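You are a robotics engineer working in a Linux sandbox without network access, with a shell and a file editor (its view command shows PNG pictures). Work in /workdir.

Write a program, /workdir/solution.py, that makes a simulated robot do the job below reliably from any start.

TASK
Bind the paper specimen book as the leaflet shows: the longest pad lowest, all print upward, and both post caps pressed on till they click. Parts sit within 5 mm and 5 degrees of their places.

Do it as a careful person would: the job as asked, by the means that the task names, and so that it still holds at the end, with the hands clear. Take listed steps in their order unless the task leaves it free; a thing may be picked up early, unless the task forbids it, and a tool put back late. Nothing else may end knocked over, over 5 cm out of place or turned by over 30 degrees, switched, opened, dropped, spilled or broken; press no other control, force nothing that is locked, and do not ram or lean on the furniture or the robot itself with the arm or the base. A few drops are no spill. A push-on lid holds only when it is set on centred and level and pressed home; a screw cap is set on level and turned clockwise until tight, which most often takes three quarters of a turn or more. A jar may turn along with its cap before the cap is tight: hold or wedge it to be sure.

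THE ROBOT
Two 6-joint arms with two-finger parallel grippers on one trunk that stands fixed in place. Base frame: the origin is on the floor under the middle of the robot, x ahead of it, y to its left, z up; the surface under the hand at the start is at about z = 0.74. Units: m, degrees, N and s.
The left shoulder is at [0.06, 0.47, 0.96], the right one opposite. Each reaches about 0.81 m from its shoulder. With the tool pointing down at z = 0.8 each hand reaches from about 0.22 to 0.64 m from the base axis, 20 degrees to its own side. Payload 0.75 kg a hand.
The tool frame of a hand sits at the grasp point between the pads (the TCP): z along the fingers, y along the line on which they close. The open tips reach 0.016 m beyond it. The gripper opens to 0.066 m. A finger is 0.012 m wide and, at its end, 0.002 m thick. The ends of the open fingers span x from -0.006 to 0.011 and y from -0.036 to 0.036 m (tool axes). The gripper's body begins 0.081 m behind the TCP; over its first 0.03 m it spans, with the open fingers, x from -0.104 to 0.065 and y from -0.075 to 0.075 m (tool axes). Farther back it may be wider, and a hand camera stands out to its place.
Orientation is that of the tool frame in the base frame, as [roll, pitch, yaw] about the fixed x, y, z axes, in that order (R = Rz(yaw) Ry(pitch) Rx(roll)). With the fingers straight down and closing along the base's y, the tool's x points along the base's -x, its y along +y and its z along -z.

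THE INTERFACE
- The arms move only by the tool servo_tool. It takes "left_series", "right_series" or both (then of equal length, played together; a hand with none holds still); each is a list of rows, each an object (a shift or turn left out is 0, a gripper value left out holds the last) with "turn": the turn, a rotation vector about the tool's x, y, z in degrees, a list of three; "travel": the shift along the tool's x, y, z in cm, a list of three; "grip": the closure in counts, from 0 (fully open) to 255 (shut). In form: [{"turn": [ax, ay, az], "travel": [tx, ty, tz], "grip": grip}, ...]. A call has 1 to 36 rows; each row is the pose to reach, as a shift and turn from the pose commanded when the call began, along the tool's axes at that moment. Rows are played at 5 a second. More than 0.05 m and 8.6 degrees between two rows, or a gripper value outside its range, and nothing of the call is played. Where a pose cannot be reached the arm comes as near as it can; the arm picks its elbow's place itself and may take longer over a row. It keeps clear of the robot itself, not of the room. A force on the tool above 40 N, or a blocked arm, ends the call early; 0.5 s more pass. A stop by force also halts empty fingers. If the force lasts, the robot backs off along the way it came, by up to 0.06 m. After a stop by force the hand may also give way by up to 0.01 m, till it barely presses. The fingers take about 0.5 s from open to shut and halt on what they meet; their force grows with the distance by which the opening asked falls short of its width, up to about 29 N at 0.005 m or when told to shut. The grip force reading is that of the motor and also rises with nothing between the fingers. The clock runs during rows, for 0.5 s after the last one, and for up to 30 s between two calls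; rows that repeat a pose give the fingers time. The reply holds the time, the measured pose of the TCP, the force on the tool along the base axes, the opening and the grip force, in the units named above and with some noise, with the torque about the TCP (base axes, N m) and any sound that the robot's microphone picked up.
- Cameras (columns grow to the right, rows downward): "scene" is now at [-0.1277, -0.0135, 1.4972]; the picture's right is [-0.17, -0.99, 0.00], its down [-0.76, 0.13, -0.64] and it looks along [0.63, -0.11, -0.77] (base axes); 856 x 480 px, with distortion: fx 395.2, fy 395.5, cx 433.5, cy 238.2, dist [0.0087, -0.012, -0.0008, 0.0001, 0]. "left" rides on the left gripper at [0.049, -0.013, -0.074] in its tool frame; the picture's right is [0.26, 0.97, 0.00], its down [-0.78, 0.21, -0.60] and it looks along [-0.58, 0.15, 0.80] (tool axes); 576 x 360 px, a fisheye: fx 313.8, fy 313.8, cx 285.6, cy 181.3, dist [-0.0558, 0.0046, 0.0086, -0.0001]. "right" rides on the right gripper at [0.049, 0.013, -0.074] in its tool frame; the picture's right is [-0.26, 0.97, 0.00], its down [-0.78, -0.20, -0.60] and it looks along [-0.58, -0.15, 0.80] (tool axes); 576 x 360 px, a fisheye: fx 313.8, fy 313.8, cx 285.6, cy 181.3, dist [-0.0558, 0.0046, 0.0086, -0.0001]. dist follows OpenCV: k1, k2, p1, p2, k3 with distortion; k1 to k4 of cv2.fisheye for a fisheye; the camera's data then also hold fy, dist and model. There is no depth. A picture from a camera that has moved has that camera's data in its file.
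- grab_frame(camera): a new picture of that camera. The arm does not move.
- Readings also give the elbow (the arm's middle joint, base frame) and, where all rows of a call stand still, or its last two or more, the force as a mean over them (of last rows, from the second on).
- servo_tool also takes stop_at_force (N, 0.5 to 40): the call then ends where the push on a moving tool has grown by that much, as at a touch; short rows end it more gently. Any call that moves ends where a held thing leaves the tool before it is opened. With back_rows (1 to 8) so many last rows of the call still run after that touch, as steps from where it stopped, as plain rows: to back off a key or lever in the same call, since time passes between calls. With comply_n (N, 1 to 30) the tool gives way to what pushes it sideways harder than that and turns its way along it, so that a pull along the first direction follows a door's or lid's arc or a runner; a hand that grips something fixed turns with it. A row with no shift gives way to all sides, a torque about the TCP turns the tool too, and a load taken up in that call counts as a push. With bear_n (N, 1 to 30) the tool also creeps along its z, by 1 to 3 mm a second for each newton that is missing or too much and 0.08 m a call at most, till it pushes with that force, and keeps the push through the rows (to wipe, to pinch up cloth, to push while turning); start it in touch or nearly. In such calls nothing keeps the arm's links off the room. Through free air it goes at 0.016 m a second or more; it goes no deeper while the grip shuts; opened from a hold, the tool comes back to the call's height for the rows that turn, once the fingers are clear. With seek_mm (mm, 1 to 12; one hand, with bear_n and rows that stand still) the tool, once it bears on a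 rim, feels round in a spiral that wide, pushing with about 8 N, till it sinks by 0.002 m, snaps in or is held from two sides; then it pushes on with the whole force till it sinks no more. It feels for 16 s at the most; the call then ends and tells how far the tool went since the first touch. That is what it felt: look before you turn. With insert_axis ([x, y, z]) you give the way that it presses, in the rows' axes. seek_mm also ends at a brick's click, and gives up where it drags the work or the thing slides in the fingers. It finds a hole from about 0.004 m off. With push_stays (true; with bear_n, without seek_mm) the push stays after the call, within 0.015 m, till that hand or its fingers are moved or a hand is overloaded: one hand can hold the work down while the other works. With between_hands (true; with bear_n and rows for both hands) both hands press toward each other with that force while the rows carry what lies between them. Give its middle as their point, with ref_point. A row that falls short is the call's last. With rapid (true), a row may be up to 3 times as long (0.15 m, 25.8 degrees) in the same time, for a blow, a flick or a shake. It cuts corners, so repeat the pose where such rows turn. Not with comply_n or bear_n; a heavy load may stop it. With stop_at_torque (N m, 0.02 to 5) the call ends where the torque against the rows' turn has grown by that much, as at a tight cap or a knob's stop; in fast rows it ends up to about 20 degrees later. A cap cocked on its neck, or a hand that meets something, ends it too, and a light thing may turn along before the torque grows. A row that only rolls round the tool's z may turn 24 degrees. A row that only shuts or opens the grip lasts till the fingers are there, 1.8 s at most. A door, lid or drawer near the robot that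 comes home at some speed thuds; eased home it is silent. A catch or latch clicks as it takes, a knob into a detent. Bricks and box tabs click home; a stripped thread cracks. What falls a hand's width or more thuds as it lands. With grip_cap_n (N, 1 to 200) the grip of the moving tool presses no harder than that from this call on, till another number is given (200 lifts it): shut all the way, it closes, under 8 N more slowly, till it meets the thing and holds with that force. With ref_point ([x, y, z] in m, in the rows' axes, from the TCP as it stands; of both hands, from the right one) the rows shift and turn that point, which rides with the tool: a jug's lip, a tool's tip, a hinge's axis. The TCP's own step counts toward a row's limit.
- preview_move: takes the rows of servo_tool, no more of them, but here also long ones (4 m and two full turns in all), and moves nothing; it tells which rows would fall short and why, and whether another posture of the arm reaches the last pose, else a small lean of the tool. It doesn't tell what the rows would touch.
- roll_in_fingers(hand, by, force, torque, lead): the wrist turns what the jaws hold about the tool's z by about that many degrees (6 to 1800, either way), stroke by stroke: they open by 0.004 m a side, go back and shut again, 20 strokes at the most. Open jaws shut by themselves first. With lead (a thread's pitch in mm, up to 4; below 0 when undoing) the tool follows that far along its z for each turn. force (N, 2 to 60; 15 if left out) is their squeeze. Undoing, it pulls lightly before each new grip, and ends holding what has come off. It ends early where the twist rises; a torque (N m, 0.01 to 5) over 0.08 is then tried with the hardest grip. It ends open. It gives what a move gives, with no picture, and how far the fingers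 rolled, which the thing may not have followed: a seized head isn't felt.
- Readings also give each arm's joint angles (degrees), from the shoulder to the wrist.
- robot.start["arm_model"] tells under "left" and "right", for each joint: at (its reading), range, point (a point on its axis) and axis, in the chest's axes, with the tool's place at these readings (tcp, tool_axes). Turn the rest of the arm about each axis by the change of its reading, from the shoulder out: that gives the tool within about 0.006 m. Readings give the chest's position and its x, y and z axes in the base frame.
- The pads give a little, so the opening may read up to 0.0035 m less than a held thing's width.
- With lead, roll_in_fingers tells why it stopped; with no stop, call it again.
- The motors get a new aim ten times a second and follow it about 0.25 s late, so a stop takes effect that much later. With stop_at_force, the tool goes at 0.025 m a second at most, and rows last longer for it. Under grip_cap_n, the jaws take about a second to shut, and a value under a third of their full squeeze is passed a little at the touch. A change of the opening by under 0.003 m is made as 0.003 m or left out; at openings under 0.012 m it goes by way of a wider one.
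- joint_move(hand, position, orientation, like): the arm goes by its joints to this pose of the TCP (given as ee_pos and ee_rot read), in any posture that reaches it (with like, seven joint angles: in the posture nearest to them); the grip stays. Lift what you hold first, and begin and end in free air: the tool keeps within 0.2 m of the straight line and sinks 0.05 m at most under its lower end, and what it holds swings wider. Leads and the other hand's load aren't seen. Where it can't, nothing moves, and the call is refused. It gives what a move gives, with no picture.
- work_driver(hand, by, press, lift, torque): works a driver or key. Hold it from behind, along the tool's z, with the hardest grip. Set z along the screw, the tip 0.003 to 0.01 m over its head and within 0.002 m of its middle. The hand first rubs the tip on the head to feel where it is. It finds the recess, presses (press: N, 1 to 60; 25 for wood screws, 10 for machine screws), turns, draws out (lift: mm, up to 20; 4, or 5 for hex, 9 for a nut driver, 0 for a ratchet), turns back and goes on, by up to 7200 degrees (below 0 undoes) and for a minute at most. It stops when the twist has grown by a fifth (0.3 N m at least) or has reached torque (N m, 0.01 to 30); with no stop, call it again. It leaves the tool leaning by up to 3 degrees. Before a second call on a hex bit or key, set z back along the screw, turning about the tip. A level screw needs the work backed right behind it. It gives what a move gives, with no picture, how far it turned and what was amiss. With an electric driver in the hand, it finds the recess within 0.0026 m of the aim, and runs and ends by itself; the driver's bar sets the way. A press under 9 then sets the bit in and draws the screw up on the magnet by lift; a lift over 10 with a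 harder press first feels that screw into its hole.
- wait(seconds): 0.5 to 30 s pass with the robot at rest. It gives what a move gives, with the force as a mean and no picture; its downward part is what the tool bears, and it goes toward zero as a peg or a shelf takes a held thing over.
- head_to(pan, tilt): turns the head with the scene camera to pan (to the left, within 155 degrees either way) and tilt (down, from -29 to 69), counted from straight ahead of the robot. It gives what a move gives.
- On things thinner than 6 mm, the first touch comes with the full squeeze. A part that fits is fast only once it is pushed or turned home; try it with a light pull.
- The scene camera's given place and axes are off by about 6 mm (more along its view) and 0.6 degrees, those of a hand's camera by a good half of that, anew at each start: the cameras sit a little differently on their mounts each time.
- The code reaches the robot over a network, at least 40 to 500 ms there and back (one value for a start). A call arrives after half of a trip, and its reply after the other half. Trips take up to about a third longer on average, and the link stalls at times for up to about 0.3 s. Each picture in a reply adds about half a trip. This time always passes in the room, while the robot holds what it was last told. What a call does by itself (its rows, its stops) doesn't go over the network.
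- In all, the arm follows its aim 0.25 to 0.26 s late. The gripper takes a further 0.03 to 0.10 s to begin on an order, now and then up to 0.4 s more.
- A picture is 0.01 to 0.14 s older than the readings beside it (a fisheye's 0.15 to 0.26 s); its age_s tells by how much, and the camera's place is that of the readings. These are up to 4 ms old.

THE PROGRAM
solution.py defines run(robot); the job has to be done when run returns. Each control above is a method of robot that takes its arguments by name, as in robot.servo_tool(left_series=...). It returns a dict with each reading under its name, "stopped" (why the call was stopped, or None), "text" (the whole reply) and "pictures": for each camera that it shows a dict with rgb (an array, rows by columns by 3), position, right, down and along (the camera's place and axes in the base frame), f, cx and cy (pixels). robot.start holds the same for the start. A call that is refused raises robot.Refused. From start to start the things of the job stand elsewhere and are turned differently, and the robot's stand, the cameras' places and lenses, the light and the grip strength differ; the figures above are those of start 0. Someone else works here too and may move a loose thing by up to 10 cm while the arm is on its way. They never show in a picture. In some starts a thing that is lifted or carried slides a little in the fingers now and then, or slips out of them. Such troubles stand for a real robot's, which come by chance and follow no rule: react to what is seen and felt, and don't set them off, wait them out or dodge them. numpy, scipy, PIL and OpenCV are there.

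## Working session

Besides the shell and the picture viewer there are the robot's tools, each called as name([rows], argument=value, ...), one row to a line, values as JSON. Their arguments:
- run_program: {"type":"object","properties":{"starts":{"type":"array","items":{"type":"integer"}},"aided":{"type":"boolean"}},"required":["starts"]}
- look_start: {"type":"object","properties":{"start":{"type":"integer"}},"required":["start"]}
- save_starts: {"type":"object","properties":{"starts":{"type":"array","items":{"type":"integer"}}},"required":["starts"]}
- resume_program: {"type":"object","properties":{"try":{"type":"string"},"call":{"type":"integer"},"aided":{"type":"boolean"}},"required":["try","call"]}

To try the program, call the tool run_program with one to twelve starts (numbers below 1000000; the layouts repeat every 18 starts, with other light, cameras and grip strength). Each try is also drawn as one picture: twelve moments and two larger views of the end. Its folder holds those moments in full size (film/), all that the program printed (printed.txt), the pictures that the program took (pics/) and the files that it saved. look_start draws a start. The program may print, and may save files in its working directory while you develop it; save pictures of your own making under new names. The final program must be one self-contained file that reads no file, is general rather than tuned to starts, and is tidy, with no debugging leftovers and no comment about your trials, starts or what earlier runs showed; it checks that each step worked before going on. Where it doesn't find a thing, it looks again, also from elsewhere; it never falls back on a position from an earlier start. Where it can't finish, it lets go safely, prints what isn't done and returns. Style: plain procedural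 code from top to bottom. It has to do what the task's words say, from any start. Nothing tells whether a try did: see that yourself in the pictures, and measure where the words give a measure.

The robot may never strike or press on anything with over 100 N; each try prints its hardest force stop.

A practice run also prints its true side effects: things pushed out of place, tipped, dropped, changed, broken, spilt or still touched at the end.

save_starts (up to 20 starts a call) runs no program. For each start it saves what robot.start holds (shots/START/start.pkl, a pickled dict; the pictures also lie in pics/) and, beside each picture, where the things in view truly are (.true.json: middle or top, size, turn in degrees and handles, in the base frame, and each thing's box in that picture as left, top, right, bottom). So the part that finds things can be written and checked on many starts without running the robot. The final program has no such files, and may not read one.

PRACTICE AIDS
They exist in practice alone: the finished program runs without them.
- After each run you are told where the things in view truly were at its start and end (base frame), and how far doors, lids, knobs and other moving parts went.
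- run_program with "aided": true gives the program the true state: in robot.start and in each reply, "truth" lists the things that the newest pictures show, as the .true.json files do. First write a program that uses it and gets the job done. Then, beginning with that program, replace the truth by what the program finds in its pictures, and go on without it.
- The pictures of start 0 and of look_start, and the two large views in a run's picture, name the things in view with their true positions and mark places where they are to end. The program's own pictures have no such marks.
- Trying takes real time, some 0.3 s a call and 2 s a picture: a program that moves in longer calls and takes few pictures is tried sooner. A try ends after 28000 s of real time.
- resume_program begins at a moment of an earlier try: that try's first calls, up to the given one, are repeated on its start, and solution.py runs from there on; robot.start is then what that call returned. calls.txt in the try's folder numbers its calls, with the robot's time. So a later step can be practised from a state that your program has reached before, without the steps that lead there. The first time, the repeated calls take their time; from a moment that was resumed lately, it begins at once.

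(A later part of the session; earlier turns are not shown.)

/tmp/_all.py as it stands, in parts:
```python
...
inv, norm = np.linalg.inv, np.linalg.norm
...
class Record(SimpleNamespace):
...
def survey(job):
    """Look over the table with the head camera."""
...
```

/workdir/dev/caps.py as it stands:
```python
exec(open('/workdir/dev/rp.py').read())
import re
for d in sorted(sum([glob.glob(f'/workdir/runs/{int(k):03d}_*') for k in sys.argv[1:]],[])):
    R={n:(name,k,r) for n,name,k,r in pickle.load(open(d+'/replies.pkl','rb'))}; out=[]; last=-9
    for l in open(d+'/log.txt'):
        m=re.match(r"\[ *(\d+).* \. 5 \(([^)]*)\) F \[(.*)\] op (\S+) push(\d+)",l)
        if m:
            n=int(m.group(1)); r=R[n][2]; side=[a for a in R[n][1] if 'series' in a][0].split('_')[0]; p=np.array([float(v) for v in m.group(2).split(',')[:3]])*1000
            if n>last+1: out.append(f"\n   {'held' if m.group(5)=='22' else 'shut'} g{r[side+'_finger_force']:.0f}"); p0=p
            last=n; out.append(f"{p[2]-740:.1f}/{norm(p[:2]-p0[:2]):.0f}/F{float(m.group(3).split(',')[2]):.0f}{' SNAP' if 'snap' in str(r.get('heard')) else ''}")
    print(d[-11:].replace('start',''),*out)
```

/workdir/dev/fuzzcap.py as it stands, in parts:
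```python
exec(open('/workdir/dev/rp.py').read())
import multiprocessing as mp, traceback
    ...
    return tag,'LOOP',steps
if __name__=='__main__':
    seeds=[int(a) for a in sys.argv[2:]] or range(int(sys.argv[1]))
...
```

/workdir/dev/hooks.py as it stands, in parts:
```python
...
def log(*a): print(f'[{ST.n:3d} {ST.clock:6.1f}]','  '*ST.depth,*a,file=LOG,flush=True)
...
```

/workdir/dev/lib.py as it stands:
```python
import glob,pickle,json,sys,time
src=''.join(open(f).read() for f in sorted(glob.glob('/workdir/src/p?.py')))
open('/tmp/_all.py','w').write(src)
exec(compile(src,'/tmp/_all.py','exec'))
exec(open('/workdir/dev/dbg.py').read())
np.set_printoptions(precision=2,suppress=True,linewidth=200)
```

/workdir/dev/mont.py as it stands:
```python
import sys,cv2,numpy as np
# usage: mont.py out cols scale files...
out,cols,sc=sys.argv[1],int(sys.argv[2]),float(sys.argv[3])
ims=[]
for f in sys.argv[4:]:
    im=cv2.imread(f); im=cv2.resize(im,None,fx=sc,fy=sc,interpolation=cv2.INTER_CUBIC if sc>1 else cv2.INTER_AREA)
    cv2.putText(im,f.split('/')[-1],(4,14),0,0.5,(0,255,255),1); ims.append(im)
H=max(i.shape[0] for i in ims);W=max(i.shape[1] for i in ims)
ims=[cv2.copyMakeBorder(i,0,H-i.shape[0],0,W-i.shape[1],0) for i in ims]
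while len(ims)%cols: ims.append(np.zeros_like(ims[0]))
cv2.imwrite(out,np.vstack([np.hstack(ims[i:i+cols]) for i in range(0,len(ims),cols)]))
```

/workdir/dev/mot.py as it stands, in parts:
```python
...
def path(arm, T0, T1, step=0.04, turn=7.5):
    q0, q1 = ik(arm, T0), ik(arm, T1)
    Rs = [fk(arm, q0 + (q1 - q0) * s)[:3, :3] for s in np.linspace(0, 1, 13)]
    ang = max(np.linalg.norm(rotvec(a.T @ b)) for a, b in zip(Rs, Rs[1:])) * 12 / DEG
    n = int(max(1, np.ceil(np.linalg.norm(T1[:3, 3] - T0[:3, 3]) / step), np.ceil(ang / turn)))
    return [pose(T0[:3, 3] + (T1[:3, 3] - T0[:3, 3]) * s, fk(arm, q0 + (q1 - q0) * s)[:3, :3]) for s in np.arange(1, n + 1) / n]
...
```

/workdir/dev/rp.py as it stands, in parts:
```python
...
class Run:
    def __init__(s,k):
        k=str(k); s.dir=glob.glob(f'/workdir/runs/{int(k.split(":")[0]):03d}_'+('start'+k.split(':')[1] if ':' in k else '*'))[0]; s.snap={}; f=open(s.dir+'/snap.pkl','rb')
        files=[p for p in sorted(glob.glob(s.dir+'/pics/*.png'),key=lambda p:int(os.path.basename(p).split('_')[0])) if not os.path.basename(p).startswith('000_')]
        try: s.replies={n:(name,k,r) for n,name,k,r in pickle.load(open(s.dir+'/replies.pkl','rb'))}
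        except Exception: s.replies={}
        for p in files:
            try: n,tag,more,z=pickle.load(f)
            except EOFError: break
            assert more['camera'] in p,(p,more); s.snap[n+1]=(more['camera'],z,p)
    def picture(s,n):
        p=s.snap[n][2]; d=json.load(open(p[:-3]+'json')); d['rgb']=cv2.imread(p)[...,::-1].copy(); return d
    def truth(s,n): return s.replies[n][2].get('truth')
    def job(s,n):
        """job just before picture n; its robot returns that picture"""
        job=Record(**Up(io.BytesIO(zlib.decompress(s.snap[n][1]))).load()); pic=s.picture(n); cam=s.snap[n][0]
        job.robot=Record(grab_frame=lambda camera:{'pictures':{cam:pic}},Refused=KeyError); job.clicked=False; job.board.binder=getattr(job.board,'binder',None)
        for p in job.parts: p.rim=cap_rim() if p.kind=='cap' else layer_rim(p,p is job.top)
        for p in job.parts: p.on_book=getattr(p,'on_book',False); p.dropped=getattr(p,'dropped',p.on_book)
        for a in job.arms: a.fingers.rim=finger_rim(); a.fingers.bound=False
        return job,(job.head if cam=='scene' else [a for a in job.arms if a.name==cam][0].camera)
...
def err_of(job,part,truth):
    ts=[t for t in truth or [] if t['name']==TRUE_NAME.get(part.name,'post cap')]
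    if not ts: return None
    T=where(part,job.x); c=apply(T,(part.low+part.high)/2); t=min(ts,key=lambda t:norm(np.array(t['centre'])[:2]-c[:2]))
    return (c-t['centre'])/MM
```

run_program(starts=[140,141,142,143,144,145,146,147,148,149,150,151], aided=true)

```text
start 140: the program ran to its end; ended at 1088 s after 470 calls; force stops 0; side effects: none; picture: runs/034_start140/film.png
truly, at the start (base frame, m): back board middle [0.463, 0.232, 0.775], turned -9.0 degrees; green paper pad middle [0.389, -0.227, 0.744], turned 37.0 degrees; pink paper pad middle [0.394, 0.401, 0.744], turned -94.0 degrees; blue paper pad middle [0.335, 0.011, 0.744], turned -166.0 degrees; yellow paper pad middle [0.512, 0.418, 0.744], turned 103.0 degrees; orange paper pad middle [0.271, 0.48, 0.744], turned -27.0 degrees; white paper pad middle [0.504, 0.094, 0.744], turned -71.0 degrees; front cover middle [0.303, 0.294, 0.753], turned -82.0 degrees; spine bar middle [0.331, 0.12, 0.744], turned 55.0 degrees; post cap middle [0.407, 0.091, 0.746], turned 50.0 degrees; post cap middle [0.449, -0.095, 0.746], turned -173.0 degrees
truly, at the end (base frame, m): back board middle [0.458, 0.236, 0.775], turned -9.0 degrees; green paper pad middle [0.456, 0.237, 0.748], turned -9.0 degrees; pink paper pad middle [0.447, 0.238, 0.756], turned -9.0 degrees; blue paper pad middle [0.437, 0.24, 0.764], turned -9.0 degrees; yellow paper pad middle [0.428, 0.242, 0.772], turned -8.0 degrees; orange paper pad middle [0.419, 0.243, 0.78], turned -8.0 degrees; white paper pad middle [0.409, 0.244, 0.788], turned -9.0 degrees; front cover middle [0.4, 0.245, 0.793], turned -9.0 degrees; spine bar middle [0.369, 0.25, 0.799], turned 171.0 degrees; post cap middle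 [0.366, 0.233, 0.81], turned -18.0 degrees; post cap middle [0.372, 0.267, 0.81], turned 22.0 degrees; cover rest middle [0.303, 0.294, 0.746], turned -82.0 degrees
Setback: the right arm was stopped: stopped in row 6 (right hand): the held thing left the tool; the commanded pose is now the measured one
The book is bound.

start 141: the program ran to its end; ended at 969 s after 438 calls; force stops 0; side effects: none; picture: runs/034_start141/film.png
truly, at the start (base frame, m): back board middle [0.439, 0.162, 0.775], turned -87.0 degrees; green paper pad middle [0.32, -0.195, 0.744], turned 113.0 degrees; pink paper pad middle [0.282, 0.132, 0.744], turned -90.0 degrees; blue paper pad middle [0.548, -0.019, 0.744], turned 107.0 degrees; yellow paper pad middle [0.514, 0.408, 0.744], turned -147.0 degrees; orange paper pad middle [0.38, 0.411, 0.744], turned -83.0 degrees; white paper pad middle [0.446, -0.069, 0.744], turned -98.0 degrees; front cover middle [0.36, 0.23, 0.753], turned -90.0 degrees; spine bar middle [0.579, 0.162, 0.744], turned -132.0 degrees; post cap middle [0.299, 0.325, 0.746], turned -46.0 degrees; post cap middle [0.38, -0.055, 0.746], turned -102.0 degrees; specimen book leaflet middle [0.764, 0.142, 0.873], turned -96.0 degrees
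truly, at the end (base frame, m): back board middle [0.433, 0.167, 0.775], turned -85.0 degrees; green paper pad middle [0.433, 0.169, 0.748], turned -85.0 degrees; pink paper pad middle [0.432, 0.178, 0.756], turned -84.0 degrees; blue paper pad middle [0.431, 0.187, 0.764], turned -85.0 degrees; yellow paper pad middle [0.429, 0.197, 0.772], turned -85.0 degrees; orange paper pad middle [0.429, 0.206, 0.78], turned -85.0 degrees; white paper pad middle [0.428, 0.216, 0.788], turned -85.0 degrees; front cover middle [0.427, 0.225, 0.793], turned -85.0 degrees; spine bar middle [0.425, 0.256, 0.799], turned 95.0 degrees; post cap middle [0.407, 0.255, 0.81], turned -100.0 degrees; post cap middle [0.441, 0.258, 0.81], turned 139.0 degrees; cover rest middle [0.36, 0.23, 0.746], turned -90.0 degrees
Setback: the green pad lies the other way round
Setback: the yellow pad is not where it was
The book is bound.

start 142: the program ran to its end; ended at 1147 s after 497 calls; force stops 0; side effects: none; picture: runs/034_start142/film.png
truly, at the start (base frame, m): back board middle [0.577, -0.001, 0.775], turned -163.0 degrees; green paper pad middle [0.393, -0.184, 0.744], turned 84.0 degrees; pink paper pad middle [0.488, 0.174, 0.744], turned -94.0 degrees; blue paper pad middle [0.61, -0.349, 0.744], turned -10.0 degrees; yellow paper pad middle [0.637, 0.178, 0.744], turned -95.0 degrees; orange paper pad middle [0.396, 0.334, 0.744], turned 18.0 degrees; white paper pad middle [0.591, -0.224, 0.744], turned -68.0 degrees; front cover middle [0.403, 0.077, 0.753], turned -99.0 degrees; spine bar middle [0.357, -0.026, 0.744], turned -74.0 degrees; post cap middle [0.489, -0.119, 0.746], turned 139.0 degrees; post cap middle [0.446, -0.005, 0.746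], turned 86.0 degrees
truly, at the end (base frame, m): back board middle [0.466, -0.305, 0.775], turned -89.0 degrees; green paper pad middle [0.466, -0.303, 0.748], turned -90.0 degrees; pink paper pad middle [0.466, -0.293, 0.756], turned -90.0 degrees; blue paper pad middle [0.466, -0.283, 0.764], turned -89.0 degrees; yellow paper pad middle [0.466, -0.274, 0.772], turned -89.0 degrees; orange paper pad middle [0.465, -0.265, 0.78], turned -89.0 degrees; white paper pad middle [0.465, -0.255, 0.788], turned -90.0 degrees; front cover middle [0.465, -0.246, 0.793], turned -90.0 degrees; spine bar middle [0.465, -0.215, 0.799], turned -90.0 degrees; post cap middle [0.448, -0.215, 0.81], turned -128.0 degrees; post cap middle [0.482, -0.215, 0.81], turned -161.0 degrees
Setback: the pink pad is not where it was
Setback: the pink pad is not where it was
Setback: the blue pad is not where it was
Setback: the orange pad is not where it was
Setback: the orange pad is not where it was
Setback: the left arm was stopped: stopped in row 8 (left hand): the held thing left the tool; the commanded pose is now the measured one
The book is bound.

start 143: the program ran to its end; ended at 1056 s after 450 calls; force stops 0; side effects: none; picture: runs/034_start143/film.png
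truly, at the start (base frame, m): back board middle [0.599, 0.091, 0.775], turned 153.0 degrees; green paper pad middle [0.354, -0.176, 0.744], turned -91.0 degrees; pink paper pad middle [0.496, 0.299, 0.744], turned -100.0 degrees; blue paper pad middle [0.66, -0.308, 0.744], turned -173.0 degrees; yellow paper pad middle [0.616, 0.261, 0.744], turned -59.0 degrees; orange paper pad middle [0.371, 0.344, 0.744], turned -171.0 degrees; white paper pad middle [0.543, -0.158, 0.744], turned -63.0 degrees; front cover middle [0.406, 0.123, 0.753], turned -84.0 degrees; spine bar middle [0.423, -0.002, 0.744], turned -69.0 degrees; post cap middle [0.608, -0.05, 0.746], turned -32.0 degrees; post cap middle [0.444, -0.224, 0.746], turned -83.0 degrees
truly, at the end (base frame, m): back board middle [0.481, 0.531, 0.775], turned 127.0 degrees; green paper pad middle [0.482, 0.529, 0.748], turned 127.0 degrees; pink paper pad middle [0.488, 0.521, 0.756], turned 127.0 degrees; blue paper pad middle [0.494, 0.514, 0.764], turned 127.0 degrees; yellow paper pad middle [0.499, 0.506, 0.772], turned 127.0 degrees; orange paper pad middle [0.505, 0.499, 0.78], turned 127.0 degrees; white paper pad middle [0.511, 0.491, 0.788], turned 127.0 degrees; front cover middle [0.517, 0.484, 0.793], turned 127.0 degrees; spine bar middle [0.535, 0.459, 0.799], turned 127.0 degrees; post cap middle [0.521, 0.449, 0.81], turned -26.0 degrees; post cap middle [0.549, 0.469, 0.81], turned -168.0 degrees
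Setback: the spine bar is not where it was
The book is bound.

start 144: the program ran to its end; ended at 955 s after 473 calls; force stops 0; side effects: none; picture: runs/034_start144/film.png
truly, at the start (base frame, m): back board middle [0.436, -0.169, 0.775], turned 92.0 degrees; green paper pad middle [0.309, -0.407, 0.744], turned -83.0 degrees; pink paper pad middle [0.423, 0.098, 0.744], turned -119.0 degrees; blue paper pad middle [0.553, -0.182, 0.744], turned -85.0 degrees; yellow paper pad middle [0.541, 0.052, 0.744], turned 86.0 degrees; orange paper pad middle [0.305, 0.114, 0.744], turned -86.0 degrees; white paper pad middle [0.434, -0.365, 0.744], turned -91.0 degrees; front cover middle [0.315, -0.061, 0.753], turned -72.0 degrees; spine bar middle [0.354, -0.234, 0.744], turned -137.0 degrees; post cap middle [0.423, -0.446, 0.746], turned -64.0 degrees; post cap middle [0.567, -0.332, 0.746], turned -6.0 degrees; specimen book leaflet middle [0.744, -0.121, 0.873], turned -87.0 degrees
truly, at the end (base frame, m): back board middle [0.428, -0.18, 0.775], turned 89.0 degrees; green paper pad middle [0.428, -0.182, 0.748], turned 89.0 degrees; pink paper pad middle [0.428, -0.191, 0.756], turned 90.0 degrees; blue paper pad middle [0.428, -0.201, 0.764], turned 89.0 degrees; yellow paper pad middle [0.428, -0.211, 0.772], turned 89.0 degrees; orange paper pad middle [0.428, -0.22, 0.78], turned 89.0 degrees; white paper pad middle [0.428, -0.229, 0.788], turned 89.0 degrees; front cover middle [0.427, -0.239, 0.793], turned 90.0 degrees; spine bar middle [0.427, -0.27, 0.799], turned -90.0 degrees; post cap middle [0.41, -0.27, 0.81], turned 20.0 degrees; post cap middle [0.444, -0.27, 0.81], turned 175.0 degrees; yellow tier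 card middle [0.378, 0.855, 0.781], turned -90.0 degrees; orange tier card middle [0.426, 0.855, 0.793], turned -90.0 degrees; red tier card middle [0.474, 0.855, 0.804], turned -90.0 degrees
Setback: the orange pad is not where it was
Setback: the orange pad lies the other way round
The book is bound.

start 145: the program ran to its end; ended at 992 s after 501 calls; force stops 0; side effects: none; picture: runs/034_start145/film.png
truly, at the start (base frame, m): back board middle [0.494, 0.115, 0.775], turned -89.0 degrees; green paper pad middle [0.367, -0.142, 0.744], turned -86.0 degrees; pink paper pad middle [0.497, 0.349, 0.744], turned -95.0 degrees; blue paper pad middle [0.663, -0.235, 0.744], turned -59.0 degrees; yellow paper pad middle [0.59, 0.201, 0.744], turned -86.0 degrees; orange paper pad middle [0.382, 0.386, 0.744], turned 44.0 degrees; white paper pad middle [0.504, -0.254, 0.744], turned -140.0 degrees; front cover middle [0.385, 0.094, 0.753], turned -116.0 degrees; spine bar middle [0.584, 0.053, 0.744], turned 158.0 degrees; post cap middle [0.446, -0.016, 0.746], turned 13.0 degrees; post cap middle [0.668, 0.243, 0.746], turned 136.0 degrees
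truly, at the end (base frame, m): back board middle [0.483, 0.123, 0.775], turned -85.0 degrees; green paper pad middle [0.483, 0.125, 0.748], turned -85.0 degrees; pink paper pad middle [0.481, 0.135, 0.756], turned -85.0 degrees; blue paper pad middle [0.481, 0.144, 0.764], turned -85.0 degrees; yellow paper pad middle [0.48, 0.154, 0.772], turned -85.0 degrees; orange paper pad middle [0.479, 0.163, 0.78], turned -85.0 degrees; white paper pad middle [0.478, 0.173, 0.788], turned -85.0 degrees; front cover middle [0.477, 0.182, 0.793], turned -85.0 degrees; spine bar middle [0.475, 0.213, 0.799], turned -85.0 degrees; post cap middle [0.458, 0.211, 0.81], turned -132.0 degrees; post cap middle [0.492, 0.215, 0.81], turned 120.0 degrees
The book is bound.

start 146: the program ran to its end; ended at 1421 s after 622 calls; force stops 0; side effects: none; picture: runs/034_start146/film.png
truly, at the start (base frame, m): back board middle [0.611, -0.099, 0.775], turned 121.0 degrees; green paper pad middle [0.434, -0.287, 0.744], turned 82.0 degrees; pink paper pad middle [0.542, 0.178, 0.744], turned -91.0 degrees; blue paper pad middle [0.662, -0.368, 0.744], turned 86.0 degrees; yellow paper pad middle [0.671, 0.187, 0.744], turned -144.0 degrees; orange paper pad middle [0.451, 0.201, 0.744], turned -84.0 degrees; white paper pad middle [0.544, -0.343, 0.744], turned -66.0 degrees; front cover middle [0.443, -0.063, 0.753], turned -94.0 degrees; spine bar middle [0.417, 0.052, 0.744], turned 119.0 degrees; post cap middle [0.483, -0.148, 0.746], turned -121.0 degrees; post cap middle [0.384, -0.148, 0.746], turned -66.0 degrees
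truly, at the end (base frame, m): back board middle [0.516, 0.402, 0.775], turned 99.0 degrees; green paper pad middle [0.516, 0.4, 0.748], turned 99.0 degrees; pink paper pad middle [0.518, 0.391, 0.756], turned 99.0 degrees; blue paper pad middle [0.519, 0.381, 0.764], turned 99.0 degrees; yellow paper pad middle [0.52, 0.372, 0.772], turned 99.0 degrees; orange paper pad middle [0.522, 0.362, 0.78], turned 99.0 degrees; white paper pad middle [0.524, 0.353, 0.788], turned 99.0 degrees; front cover middle [0.525, 0.344, 0.793], turned 99.0 degrees; spine bar middle [0.53, 0.313, 0.799], turned 99.0 degrees; post cap middle [0.513, 0.31, 0.81], turned 99.0 degrees; post cap middle [0.547, 0.316, 0.81], turned -149.0 degrees
Setback: the blue pad lies the other way round
Setback: the blue pad lies the other way round
The book is bound.

start 147: the program ran to its end; ended at 887 s after 383 calls; force stops 0; side effects: none; picture: runs/034_start147/film.png
truly, at the start (base frame, m): back board middle [0.484, 0.207, 0.775], turned -90.0 degrees; green paper pad middle [0.348, -0.09, 0.744], turned -112.0 degrees; pink paper pad middle [0.429, 0.471, 0.744], turned -89.0 degrees; blue paper pad middle [0.469, 0.002, 0.744], turned 100.0 degrees; yellow paper pad middle [0.554, 0.487, 0.744], turned -85.0 degrees; orange paper pad middle [0.325, 0.508, 0.744], turned -55.0 degrees; white paper pad middle [0.334, 0.109, 0.744], turned 93.0 degrees; front cover middle [0.32, 0.28, 0.753], turned -77.0 degrees; spine bar middle [0.529, -0.166, 0.744], turned -157.0 degrees; post cap middle [0.556, 0.232, 0.746], turned 90.0 degrees; post cap middle [0.389, 0.193, 0.746], turned -7.0 degrees
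truly, at the end (base frame, m): back board middle [0.479, 0.209, 0.775], turned -87.0 degrees; green paper pad middle [0.479, 0.21, 0.748], turned -87.0 degrees; pink paper pad middle [0.479, 0.22, 0.756], turned -87.0 degrees; blue paper pad middle [0.479, 0.23, 0.764], turned -87.0 degrees; yellow paper pad middle [0.478, 0.239, 0.772], turned -87.0 degrees; orange paper pad middle [0.478, 0.249, 0.78], turned -87.0 degrees; white paper pad middle [0.477, 0.258, 0.788], turned -87.0 degrees; front cover middle [0.477, 0.268, 0.793], turned -87.0 degrees; spine bar middle [0.475, 0.299, 0.799], turned 93.0 degrees; post cap middle [0.492, 0.299, 0.81], turned 56.0 degrees; post cap middle [0.458, 0.298, 0.81], turned -62.0 degrees; cover rest middle [0.32, 0.28, 0.746], turned -77.0 degrees
The book is bound.

start 148: the program ran to its end; ended at 957 s after 466 calls; force stops 0; side effects: none; picture: runs/034_start148/film.png
truly, at the start (base frame, m): back board middle [0.47, -0.252, 0.775], turned 19.0 degrees; green paper pad middle [0.314, -0.567, 0.744], turned 13.0 degrees; pink paper pad middle [0.411, 0.032, 0.744], turned -98.0 degrees; blue paper pad middle [0.581, -0.489, 0.744], turned -176.0 degrees; yellow paper pad middle [0.539, 0.127, 0.744], turned -102.0 degrees; orange paper pad middle [0.288, 0.029, 0.744], turned 46.0 degrees; white paper pad middle [0.292, -0.43, 0.744], turned -45.0 degrees; front cover middle [0.306, -0.178, 0.753], turned -86.0 degrees; spine bar middle [0.42, -0.378, 0.744], turned 30.0 degrees; post cap middle [0.286, -0.261, 0.746], turned 77.0 degrees; post cap middle [0.465, -0.091, 0.746], turned -10.0 degrees; specimen book leaflet middle [0.73, -0.198, 0.873], turned -100.0 degrees
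truly, at the end (base frame, m): back board middle [0.462, -0.26, 0.775], turned 20.0 degrees; green paper pad middle [0.461, -0.26, 0.748], turned 20.0 degrees; pink paper pad middle [0.452, -0.265, 0.756], turned 19.0 degrees; blue paper pad middle [0.443, -0.268, 0.764], turned 19.0 degrees; yellow paper pad middle [0.434, -0.27, 0.772], turned 19.0 degrees; orange paper pad middle [0.425, -0.274, 0.78], turned 19.0 degrees; white paper pad middle [0.416, -0.276, 0.788], turned 20.0 degrees; front cover middle [0.407, -0.28, 0.793], turned 20.0 degrees; spine bar middle [0.378, -0.29, 0.799], turned 20.0 degrees; post cap middle [0.384, -0.306, 0.81], turned 50.0 degrees; post cap middle [0.372, -0.274, 0.81], turned 98.0 degrees; orange tier card middle [0.376, 0.805, 0.793], turned -90.0 degrees; yellow tier card middle [0.328, 0.805, 0.781], turned -90.0 degrees; red tier card middle [0.424, 0.805, 0.804], turned -90.0 degrees; header card middle [0.472, 0.805, 0.818], turned -90.0 degrees; grooved card holder middle [0.4, 0.805, 0.753], turned -90.0 degrees
Setback: the spine bar is not where it was
The book is bound.

start 149: the program ran to its end; ended at 861 s after 413 calls; force stops 0; side effects: none; picture: runs/034_start149/film.png
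truly, at the start (base frame, m): back board middle [0.535, -0.193, 0.775], turned 102.0 degrees; green paper pad middle [0.338, -0.432, 0.744], turned -116.0 degrees; pink paper pad middle [0.399, 0.039, 0.744], turned -93.0 degrees; blue paper pad middle [0.551, -0.537, 0.744], turned -71.0 degrees; yellow paper pad middle [0.524, 0.064, 0.744], turned 157.0 degrees; orange paper pad middle [0.272, 0.001, 0.744], turned -35.0 degrees; white paper pad middle [0.431, -0.181, 0.744], turned -92.0 degrees; front cover middle [0.256, -0.206, 0.753], turned -97.0 degrees; spine bar middle [0.341, -0.274, 0.744], turned 104.0 degrees; post cap middle [0.318, -0.227, 0.746], turned -111.0 degrees; post cap middle [0.328, -0.164, 0.746], turned -18.0 degrees; specimen book leaflet middle [0.714, -0.157, 0.873], turned -90.0 degrees
truly, at the end (base frame, m): back board middle [0.528, -0.196, 0.775], turned 99.0 degrees; green paper pad middle [0.529, -0.198, 0.748], turned 98.0 degrees; pink paper pad middle [0.53, -0.207, 0.756], turned 99.0 degrees; blue paper pad middle [0.532, -0.217, 0.764], turned 99.0 degrees; yellow paper pad middle [0.533, -0.226, 0.772], turned 99.0 degrees; orange paper pad middle [0.534, -0.236, 0.78], turned 99.0 degrees; white paper pad middle [0.536, -0.245, 0.788], turned 99.0 degrees; front cover middle [0.537, -0.254, 0.793], turned 99.0 degrees; spine bar middle [0.542, -0.285, 0.799], turned 99.0 degrees; post cap middle [0.525, -0.288, 0.81], turned -46.0 degrees; post cap middle [0.559, -0.282, 0.81], turned 47.0 degrees; yellow tier card middle [0.328, 0.805, 0.781], turned -90.0 degrees; orange tier card middle [0.376, 0.805, 0.793], turned -90.0 degrees; red tier card middle [0.424, 0.805, 0.804], turned -90.0 degrees; header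 card middle [0.472, 0.805, 0.818], turned -90.0 degrees; grooved card holder middle [0.4, 0.805, 0.753], turned -90.0 degrees
Setback: the right arm was stopped: stopped in row 7 (right hand): the held thing left the tool; the commanded pose is now the measured one
Setback: the white pad is not where it was
The book is bound.

start 150: the program ran to its end; ended at 757 s after 360 calls; force stops 0; side effects: none; picture: runs/034_start150/film.png
truly, at the start (base frame, m): back board middle [0.401, 0.119, 0.775], turned -78.0 degrees; green paper pad middle [0.294, -0.052, 0.744], turned -87.0 degrees; pink paper pad middle [0.387, 0.387, 0.744], turned -88.0 degrees; blue paper pad middle [0.47, -0.139, 0.744], turned -87.0 degrees; yellow paper pad middle [0.477, 0.323, 0.744], turned -90.0 degrees; orange paper pad middle [0.27, 0.51, 0.744], turned -79.0 degrees; white paper pad middle [0.39, -0.075, 0.744], turned -87.0 degrees; front cover middle [0.279, 0.205, 0.753], turned -86.0 degrees; spine bar middle [0.301, 0.364, 0.744], turned 133.0 degrees; post cap middle [0.297, -0.229, 0.746], turned 82.0 degrees; post cap middle [0.488, 0.121, 0.746], turned -108.0 degrees
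truly, at the end (base frame, m): back board middle [0.395, 0.123, 0.775], turned -77.0 degrees; green paper pad middle [0.395, 0.124, 0.748], turned -77.0 degrees; pink paper pad middle [0.393, 0.134, 0.756], turned -77.0 degrees; blue paper pad middle [0.391, 0.143, 0.764], turned -76.0 degrees; yellow paper pad middle [0.388, 0.153, 0.772], turned -77.0 degrees; orange paper pad middle [0.386, 0.162, 0.78], turned -76.0 degrees; white paper pad middle [0.383, 0.171, 0.788], turned -77.0 degrees; front cover middle [0.381, 0.18, 0.793], turned -77.0 degrees; spine bar middle [0.374, 0.21, 0.799], turned 103.0 degrees; post cap middle [0.358, 0.206, 0.81], turned -27.0 degrees; post cap middle [0.391, 0.214, 0.81], turned -10.0 degrees
The book is bound.

start 151: the program ran to its end; ended at 883 s after 410 calls; force stops 0; side effects: none; picture: runs/034_start151/film.png
truly, at the start (base frame, m): back board middle [0.488, 0.106, 0.775], turned -86.0 degrees; green paper pad middle [0.336, -0.174, 0.744], turned -89.0 degrees; pink paper pad middle [0.485, 0.328, 0.744], turned 82.0 degrees; blue paper pad middle [0.43, -0.256, 0.744], turned -90.0 degrees; yellow paper pad middle [0.597, 0.258, 0.744], turned -83.0 degrees; orange paper pad middle [0.335, 0.361, 0.744], turned -50.0 degrees; white paper pad middle [0.46, -0.075, 0.744], turned -23.0 degrees; front cover middle [0.326, 0.143, 0.753], turned -113.0 degrees; spine bar middle [0.331, -0.011, 0.744], turned -110.0 degrees; post cap middle [0.575, 0.125, 0.746], turned 91.0 degrees; post cap middle [0.425, 0.132, 0.746], turned -29.0 degrees; specimen book leaflet middle [0.76, 0.0, 0.873], turned -90.0 degrees
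truly, at the end (base frame, m): back board middle [0.481, 0.118, 0.775], turned -83.0 degrees; green paper pad middle [0.48, 0.119, 0.748], turned -84.0 degrees; pink paper pad middle [0.479, 0.129, 0.756], turned -84.0 degrees; blue paper pad middle [0.478, 0.138, 0.764], turned -84.0 degrees; yellow paper pad middle [0.477, 0.148, 0.772], turned -83.0 degrees; orange paper pad middle [0.476, 0.157, 0.78], turned -84.0 degrees; white paper pad middle [0.475, 0.166, 0.788], turned -84.0 degrees; front cover middle [0.473, 0.176, 0.793], turned -84.0 degrees; spine bar middle [0.47, 0.207, 0.799], turned 97.0 degrees; post cap middle [0.453, 0.205, 0.81], turned -86.0 degrees; post cap middle [0.487, 0.209, 0.81], turned 62.0 degrees
The book is bound.
```

```bash
cd /workdir; for s in 142 146; do echo == $s; grep -E "SETBACK|PLAN|:-- \*|found" runs/034_start$s/log.txt | grep -B3 "SETBACK" | cut -c1-250 | sed 's/\(\*[a-z]*:-- \)\{2,\}/*--.. /' | grep -v "^--" | awk '/found/{print substr($0,1,120);next}{print}'; done; python dev/caps.py 34 | tail -30 | cut -c1-160
```

```text
== 142
[ 71  174.9]    found back[ 8.1 -5.8  0.5] yaw-2 pink[22.4  2.9  0. ] yaw-2 blue[  7.3 -10.3  -0. ] yaw-2 yello[28.8  1.
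[ 71  174.9]    PLAN pink pad left ('carry', 0.042, 180, -35) (0.371,-0.082,0.7400,-84)
[ 74  184.9]      look finge:9/./././. *--..  err[22.3  2.9  0. ] yaw-2 ttilt0
[ 74  184.9]      SETBACK the pink pad is not where it was
[ 79  196.0]    found back[ 8.1 -5.8  0.5] yaw-2 pink[19.7  2.9  0. ] yaw-1 blue[  7.3 -10.3  -0. ] yaw-2 yello[28.7  1.
[ 79  196.0]    PLAN pink pad left ('carry', 0.042, 180, -35) (0.367,-0.089,0.7400,-83)
[ 82  207.2]      look finge:9/./././. *--..  err[19.7  3.   0. ] yaw-1 ttilt0
[ 82  207.2]      SETBACK the pink pad is not where it was
[136  332.1]    found back[ 8.7 -7.9  0.4] yaw-2 blue[  9.  -12.7  -0. ] yaw-2 yello[17.1  0.6 -0.1] yaw-2 orang[21.2  5
[136  332.1]    PLAN blue pad right ('bind', 0.01, 0, 0) None
[141  341.7]      look finge:9/./././. *--..  err[-26.7  76.4  -0.1] yaw3 ttilt0
[141  341.7]      SETBACK the blue pad is not where it was
[232  550.8]    found back[ 8.8 -7.7  0.3] yaw-2 orang[21.4  7.   0. ] yaw0 white[ 11.8 -11.3   0.1] yaw-1 front[20.   1
[232  550.8]    PLAN orange pad left ('carry', 0.075, 0, -35) (0.384,-0.192,0.7400,96)
[235  560.4]      look finge:9/./././. *--..  err[21.4  7.   0. ] yaw0 ttilt0
[235  560.4]      SETBACK the orange pad is not where it was
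[240  569.7]    found back[ 8.8 -7.7  0.3] yaw-2 orang[21.8  6.6  0. ] yaw-0 white[ 11.8 -11.2   0.1] yaw-1 front[20.   
[240  569.7]    PLAN orange pad left ('carry', 0.075, 0, -35) (0.377,-0.200,0.7400,95)
[243  579.5]      look finge:9/./././. *--..  err[21.8  6.6  0. ] yaw-0 ttilt0
[243  579.5]      SETBACK the orange pad is not where it was
[248  589.0]    found back[ 8.8 -7.7  0.3] yaw-2 orang[22.1  6.3  0. ] yaw0 white[ 11.8 -11.2   0.1] yaw-1 front[19.9  1
[248  589.0]    PLAN orange pad left ('carry', 0.05, 0, -35) (0.412,-0.175,0.7400,104)
[251  597.7]      look finge:9/./././. *--.. *orang:9/9/9/9/.  err[ 7.7  2.9 10.9] yaw-1 ttilt0
[258  611.8]    SETBACK the left arm was stopped: stopped in row 8 (left hand): the held thing left the tool; the commanded pose is now the measured one
== 146
[119  288.5]    PLAN pink pad left ('bind', 0.012, 0, 0) None
[144  342.9]    found back[-6.4  0.8  0.5] yaw1 blue[-0.6  3.1  0. ] yaw-179 yello[ 0.6 -1.8  0.1] yaw1 orang[-3.8  0.  
[144  342.9]    PLAN blue pad right ('drag', 0.069, 240, -20) (0.629,-0.315,0.7400,-93)
[147  351.9]        SETBACK the blue pad lies the other way round
[165  393.9]    PLAN spine bar left ('carry', 0.0, 90, 0) (0.527,0.192,0.7400,13)
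[184  444.1]    found back[-7.   2.   0.5] yaw1 blue[0.3 6.4 0. ] yaw-178 yello[-8.6  0.9  0.1] yaw1 orang[-5.4  7.1 -0.
[184  444.1]    PLAN blue pad right ('carry', 0.101, 180, -35) (0.376,0.030,0.7400,0)
[187  456.1]        SETBACK the blue pad lies the other way round
   held g26 69.9/0/F2 69.6/1/F11 66.5/1/F16 SNAP 
   held g27 70.1/0/F2 69.2/1/F11 65.9/3/F14 63.2/5/F19 SNAP
34_145 
   held g33 68.6/0/F5 68.0/1/F15 65.9/2/F21 SNAP 
   held g33 69.4/0/F3 68.0/1/F10 67.7/1/F20 66.4/2/F22 
   shut g25 77.6/0/F8 76.7/1/F18 75.9/2/F22 SNAP
34_146 
   held g21 69.2/0/F4 68.8/1/F11 62.7/2/F16 62.2/2/F23 
   shut g16 77.3/0/F10 77.1/0/F16 75.9/1/F24 SNAP 
   held g21 70.3/0/F3 69.6/0/F12 64.1/2/F17 63.6/2/F22 
   shut g16 77.5/0/F9 76.0/1/F19 SNAP
34_147 
   held g23 69.3/0/F4 69.4/1/F14 63.9/3/F15 63.3/3/F22 
   shut g17 76.6/0/F8 75.7/1/F14 SNAP 
   held g23 67.7/0/F4 67.1/0/F14 62.8/2/F14 62.0/3/F26 
   shut g18 77.0/0/F12 76.1/1/F12 SNAP
34_148 
   held g33 69.5/0/F3 68.4/1/F11 68.1/1/F19 67.5/2/F18 65.0/4/F21 
   shut g25 77.5/0/F10 77.4/1/F17 76.3/1/F23 SNAP 
   held g33 68.5/0/F3 68.2/1/F13 67.1/1/F18 SNAP
34_149 
   held g33 69.2/0/F4 68.9/0/F13 67.2/1/F20 SNAP 
   held g33 69.4/0/F4 68.4/1/F11 66.7/1/F19 65.7/3/F21 
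   shut g26 78.0/0/F8 77.4/0/F18 76.7/0/F26 SNAP
34_150 
   held g33 68.0/0/F3 67.6/1/F12 66.1/1/F18 SNAP 
   held g33 66.6/0/F3 66.2/1/F13 66.0/1/F20 65.1/2/F18 63.2/4/F22 SNAP
34_151 
   held g33 69.2/0/F2 68.4/1/F12 66.7/1/F21 SNAP 
   held g33 67.4/0/F3 66.7/1/F16 66.4/1/F17 63.1/4/F19 62.9/4/F24
```

```bash
cd /workdir; sed -n 1,32p runs/034_start142/log.txt | cut -c1-330; grep -E "^\[ *(8[0-9]|9[0-9]|10[0-9]) " runs/034_start142/log.txt | grep -E "look|found|landed|held" | cut -c1-260 | sed 's/\(\*[a-z]*:-- \)\{2,\}/*--.. /'
```

```text
[  3   10.7]  survey
[  4   10.7]    found back[-8.5  9.8  0. ] yaw-1 green[-8.4 15.5  0. ] yaw-1 pink[-8.1  9.7  0. ] yaw-0 blue[-15.5  17.7   0. ] yaw1 yello[-10.9   6.8   0. ] yaw-1 orang[-7.8  3.8  0. ] yaw0 white[-9.6 13.1  0. ] yaw-1 front[-4.1  8.5 -5.5] yaw0 spine[-6.7  9.4  0. ] yaw1 first[-15.3  12.    0. ] yaw-139 secon[-12.8   8.1   0. ]
[  4   10.7]  calibrate left
[  7   17.1]    look finge:9/./././. back:9/8/././9 yello:9/9/6/./. pink:6/9/6/./. orang:--
[  9   22.5]    look finge:9/./././. orang:9/5/8/./. back:9/./9/./. pink:--
[ 11   26.4]    look finge:9/./././. back:9/7/././9 yello:9/9/8/./. orang:-- front:7/9/0/./.
[ 11   26.4]    cal [ 3.66 -1.79 -0.29 -1.08  1.75  0.85  0.38  0.04 -0.11] [0.76 0.7  1.11 0.27 0.54 0.65 0.62 0.69 0.48]
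[ 12   31.9]  survey
[ 13   31.9]    found back[44.1 22.   0.1] yaw-0 green[20.  27.6  0. ] yaw-1 pink[27.  35.7  0. ] yaw1 blue[19.1 27.4  0. ] yaw1 yello[43.4 40.5 -0.2] yaw1 orang[30.5 37.6  0. ] yaw0 white[29.1 26.4  0. ] yaw-1 front[ 25.2  26.3 -19.2] yaw2 spine[23.  27.6  0. ] yaw1 first[19.4 27.4  0. ] yaw-139 secon[21.1 27.1  0. ] yaw-86
[ 13   31.9]  calibrate right
[ 16   38.1]    look finge:9/./././. white:9/9/9/./. back:8/./././9 green:9/9/./9/.
[ 18   43.2]    look finge:9/./././. back:9/./9/./. blue:9/9/././. green:9/9/././. spine:9/9/9/./.
[ 20   47.2]    look finge:9/./././. white:9/9/9/./. green:9/9/9/./. front:9/9/8/./. spine:9/9/9/./.
[ 20   47.2]    cal [-1.63  0.63 -1.39  1.53 -0.37  1.11 -0.13 -0.21  0.34] [0.39 0.53 0.87 0.27 0.49 0.5  0.58 0.69 0.47]
[ 21   52.8]  survey
[ 22   52.8]    found back[22.5 -1.5  0.1] yaw-2 green[12.2 -0.7  0.2] yaw-2 pink[14.  10.2  0. ] yaw1 blue[ 8.  -6.3  0. ] yaw-2 yello[28.  12.5 -0.2] yaw1 orang[19.1 13.7  0. ] yaw0 white[11.7 -7.4 -0.1] yaw-2 front[20.6  3.1  1.8] yaw-1 spine[16.6  2.5 -0.1] yaw-2 first[7.1 2.7 0. ] yaw-139 secon[8.9 3.3 0. ] yaw-86
[ 22   52.8]  plan_step
[ 22   52.8]    PLAN back board right ('carry', 0.131, 0, -35) (0.493,-0.214,0.7400,-94)
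[ 22   52.8]  take right back board ('carry', 0.131, 0, -35)
[ 22   52.8]    reach_for right back board ('carry', 0.131, 0, -35)
[ 26   64.3]      look finge:9/./././. *back:9/./9/./. yello:7/./9/./. pink:9/./././.  err[18.1 -4.4  0.2] yaw-2 ttilt0
[ 28   66.7]      look finge:9/./././. *back:9/./8/./. yello:9/./././.  err[17.8 -5.4  0.2] yaw-2 ttilt0
[ 29   69.9]    land right (0.543,-0.021,0.7514,15) [0.01 0.   0.02] 0.0015 0.0
[ 32   75.5]      landed [0.5 0.4 3.1] rot [0.  0.2 0.6] F [0.3, -0.3, 1.6]
[ 32   75.5]    set_opening right 0
[ 33   77.4]      opening 0.0548 33.1
[ 34   79.3]  put_down right (0.493,-0.214,0.7400,-94)
[ 37   95.3]    land right (0.481,-0.357,0.7545,85) [0.01 0.   0.02] 0.003 0.002
[ 40  101.0]      landed [-0.1 -1.   0. ] rot [ 0.1 -1.  -0.8] F [-3.8, -1.3, 2.9]
[ 40  101.0]    set_opening right 0.066
[ 41  102.6]      opening 0.0655 0.1
[ 43  110.0]  survey
[ 82  207.2]      look finge:9/./././. *--..  err[19.7  3.   0. ] yaw-1 ttilt0
[ 87  218.2]    found back[ 8.  -5.8  0.5] yaw-2 pink[18.9  3.   0. ] yaw-1 blue[  7.3 -10.2  -0. ] yaw-2 yello[28.7  1.9 -0.1] yaw-1 orang[20.   8.7  0. ] yaw0 white[10.9 -9.1 -0.2] yaw-1 front[18.7 -1.3  1. ] yaw-1 spine[14.9 -3.8 -0.1] yaw-2 first[ 5.8 -1.8
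[ 90  228.6]      look finge:9/./././. *--.. *pink:9/9/./9/. yello:9/./././. front:9/9/././.  err[ 4.3 -4.5 10.1] yaw-2 ttilt0
[ 92  231.5]      look finge:9/./././. *pink:9/9/./9/.  err[ 4.2 -5.5 10.8] yaw-2 ttilt0
[ 95  238.4]      landed [1.4 1.3 0.5] rot [ 0.2 -0.5  0.4] F [-1.4, 1.4, -0.1]
[101  253.3]      landed [ 0.8 -2.9 12.6] rot [0.3 0.7 0.6] F [3.8, -6.1, 4.3]
[106  266.5]    found back[ 9.6 -8.2  0.5] yaw-2 pink[11.3 -2.   0. ] yaw-2 blue[  9.2 -12.7  -0. ] yaw-2 yello[17.3  0.7 -0.1] yaw-2 orang[21.3  6.   0. ] yaw0 white[ 12.6 -11.4  -0.2] yaw-1 front[22.1  1.4 -5.5] yaw-1 spine[16.5 -6.  -0.1] yaw-2 first[ 7.4 -
[109  277.9]      look finge:9/./././. *pink:9/9/9/9/. green:--  err[13.1 -3.8 -0.1] yaw-2 ttilt0
```

```bash
cd /workdir; python dev/mont.py /tmp/m.png 2 1 runs/034_start142/d00{7,9}.jpg runs/034_start142/d011.jpg runs/034_start142/d074.jpg; cat dev/dbg.py | head -40
```

```text
TRUE_NAME={'back board':'back board','front cover':'front cover','spine bar':'spine bar',**{c+' pad':c+' paper pad' for c in 'green pink blue yellow orange white'.split()}}
def true_poses(job,things):
    out={}
    for part in job.parts:
        c=[t for t in things if t['name']==TRUE_NAME.get(part.name,'post cap')]
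        if part.kind=='cap':
            if part.known: c=sorted(c,key=lambda t:norm(np.array(t['centre'])-where(part,job.x)[:3,3]))
            else: c=c[part.name[0]=='s':]
        if c:
            t=c[0]; T=flat(*t['centre'][:2],t['foot_top_z'][0],t['yaw']*DEG); out[part.name]=T@pose((-(part.low[0]+part.high[0])/2,0,0))
    return out
def drawn(job,view,finds=(),s=2):
    im=cv2.resize(view.picture['rgb'][...,::-1],None,fx=s,fy=s,interpolation=cv2.INTER_CUBIC); eye=where(view.camera,job.x)
    px=lambda u:tuple(np.round(np.clip((u+.5)*s-.5,-99,9999)).astype(int))
    for b in [p for p in job.parts if p.known]+([view.camera.parent.fingers] if view.camera.parent and view.camera.parent.grip==0 else []):
        g=predict_edges(view,job.x,b)
        for u in g.pixels[visible_edges(job,view,job.x,b,g)]: cv2.circle(im,px(u),1,(0,0,255),-1)
    cs,_=cv2.findContours(cv2.resize(np.uint8(view.clear<.5),None,fx=s,fy=s),cv2.RETR_LIST,cv2.CHAIN_APPROX_SIMPLE); cv2.drawContours(im,cs,-1,(255,0,255),1)
    for f in finds:
        for u in f.pixels[f.good]: cv2.circle(im,px(u),1,(0,255,0),-1)
    return im
```

View /tmp/m.png

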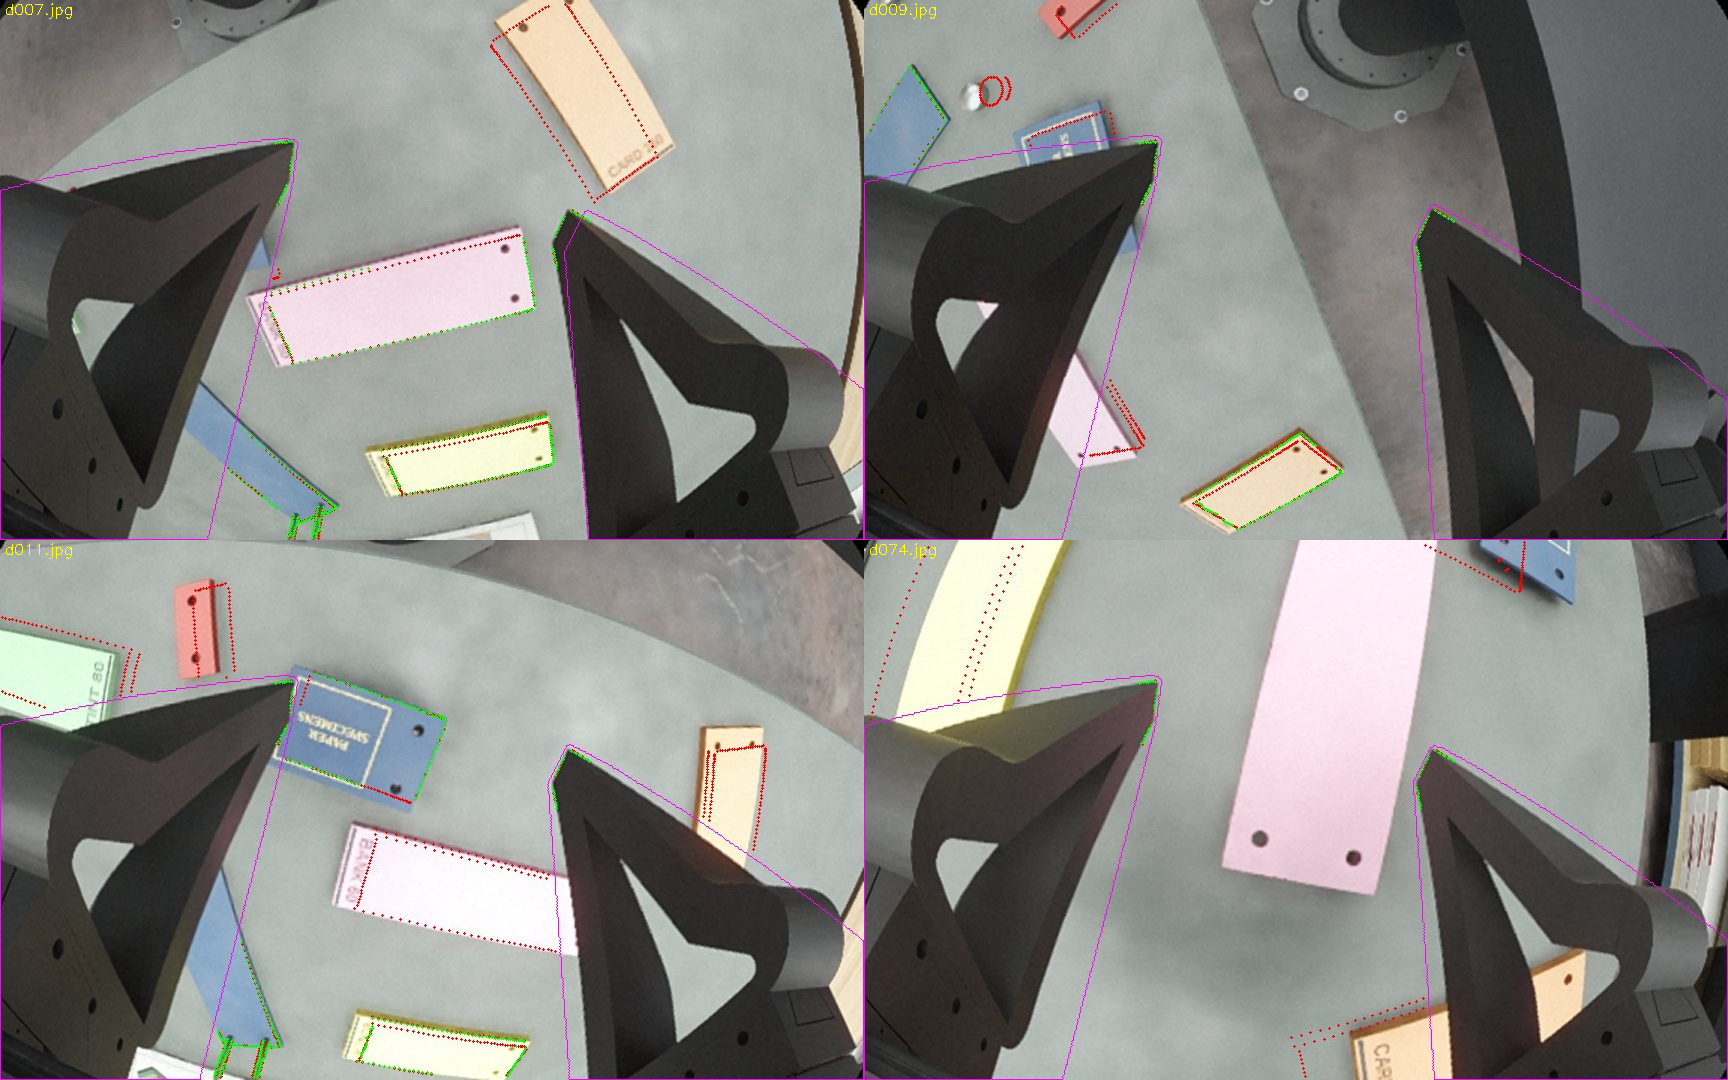

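```bash
cd /workdir; export OMP_NUM_THREADS=1 OPENBLAS_NUM_THREADS=1; cat > dev/cal.py <<'E'
exec(open('/workdir/dev/rp.py').read())
import multiprocessing as mp
def keys():
    out=[]
    for d in sorted(glob.glob('/workdir/runs/0[2-9][0-9]_start*')):
        k=os.path.basename(d).replace('_start',':')
        if int(k[:3])>=22 and os.path.exists(d+'/replies.pkl') and os.path.exists(d+'/snap.pkl') and 'PLAN' in open(d+'/log.txt').read(): out.append(k)
    return out
def one(key,verbose=False):
    r=Run(key); end=[int(l[1:4]) for l in open(r.dir+'/log.txt') if 'PLAN' in l or 'FAR' in l][0]
    ns=[n for n in sorted(r.snap) if n<=end]; job,cam=r.job(ns[0]); job.rng=np.random.default_rng(int(os.environ.get('SEED',0))); truth=r.truth(ns[0]); tally=[]; errs=[]
    for n in ns:
        pic=r.picture(n); c=r.snap[n][0]; job.robot=Record(grab_frame=lambda camera:{'pictures':{c:pic}},Refused=KeyError)
        if c=='scene':
            survey(job); e=np.array([err_of(job,p,truth)[:2] for p in job.parts if p.known and err_of(job,p,truth) is not None]); errs.append(round(float(norm(e,axis=1).max())))
        else:
            arm=[a for a in job.arms if a.name==c][0]; arm.opening=0.066; arm.grip=0
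            t=time.process_time(); tally.append(c[0]+str((globals().get('look_around') or look)(job,arm)))
            if verbose: print(n,time.process_time()-t)
    return key,errs,' '.join(tally)
if __name__=='__main__':
    ks=sys.argv[1:] or keys()
    with mp.Pool(2) as P: R=P.map(one,ks)
    E=np.array([r[1][-1] for r in R]); E1=np.array([r[1][1] for r in R])
    for r in R:
        if r[1][-1]>13 or r[1][1]>22 or len(ks)<8: print(r)
    print(len(R),'after left',np.percentile(E1,[50,90,100]),'after both',np.percentile(E,[50,90,100]),'matches',np.mean([sum(int(t[1:]) for t in r[2].split()) for r in R]))
E
time python dev/cal.py
```

```text
('022:41', [40, 27, 16], 'l2 l2 l3 l0 r4 r4 r4')
('022:54', [26, 28, 6], 'l2 l1 l4 l0 r4 r4')
('023:102', [21, 25, 19], 'l4 l4 r1 r2 r2 r0')
('023:109', [8, 17, 18], 'l4 l3 l4 r3 r3 r3')
('023:110', [20, 23, 14], 'l3 l4 l4 r2 r4 r4')
('024:102', [22, 13, 17], 'l4 l4 r1 r2 r2 r0')
('025:114', [12, 13, 19], 'l4 l4 r2 r3 r3')
('025:116', [12, 12, 15], 'l1 l1 l2 l0 r4 r4')
('025:128', [18, 17, 14], 'l3 l4 l3 r2 r4 r4')
('025:132', [19, 9, 15], 'l4 l4 r2 r3 r3')
('026:1', [9, 15, 16], 'l4 l3 l4 r3 r4 r2')
('026:5', [20, 23, 10], 'l0 l2 l2 l0 r4 r4')
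('026:6', [12, 11, 15], 'l4 l4 r2 r3 r3 r1')
('026:7', [10, 32, 24], 'l4 l4 r3 r4 r4')
('028:0', [14, 21, 15], 'l2 l1 l4 l0 r4 r3')
('028:14', [18, 20, 15], 'l4 l4 r2 r3 r4')
('030:18', [14, 22, 15], 'l3 l4 l3 r4 r4')
('033:14', [19, 15, 14], 'l4 l4 r2 r3 r3')
('033:8', [38, 20, 16], 'l2 l1 l3 l0 r4 r4')
('034:140', [12, 22, 16], 'l4 l4 r2 r3 r2 r1')
('034:142', [24, 59, 31], 'l3 l2 l3 r3 r4 r4')
('034:145', [14, 22, 17], 'l4 l4 r3 r4 r4')
78 after left [13. 22. 59.] after both [10.5 16.  31. ] matches 16.615384615384617
real	3m32.681s
user	6m46.882s
sys	0m6.381s
```

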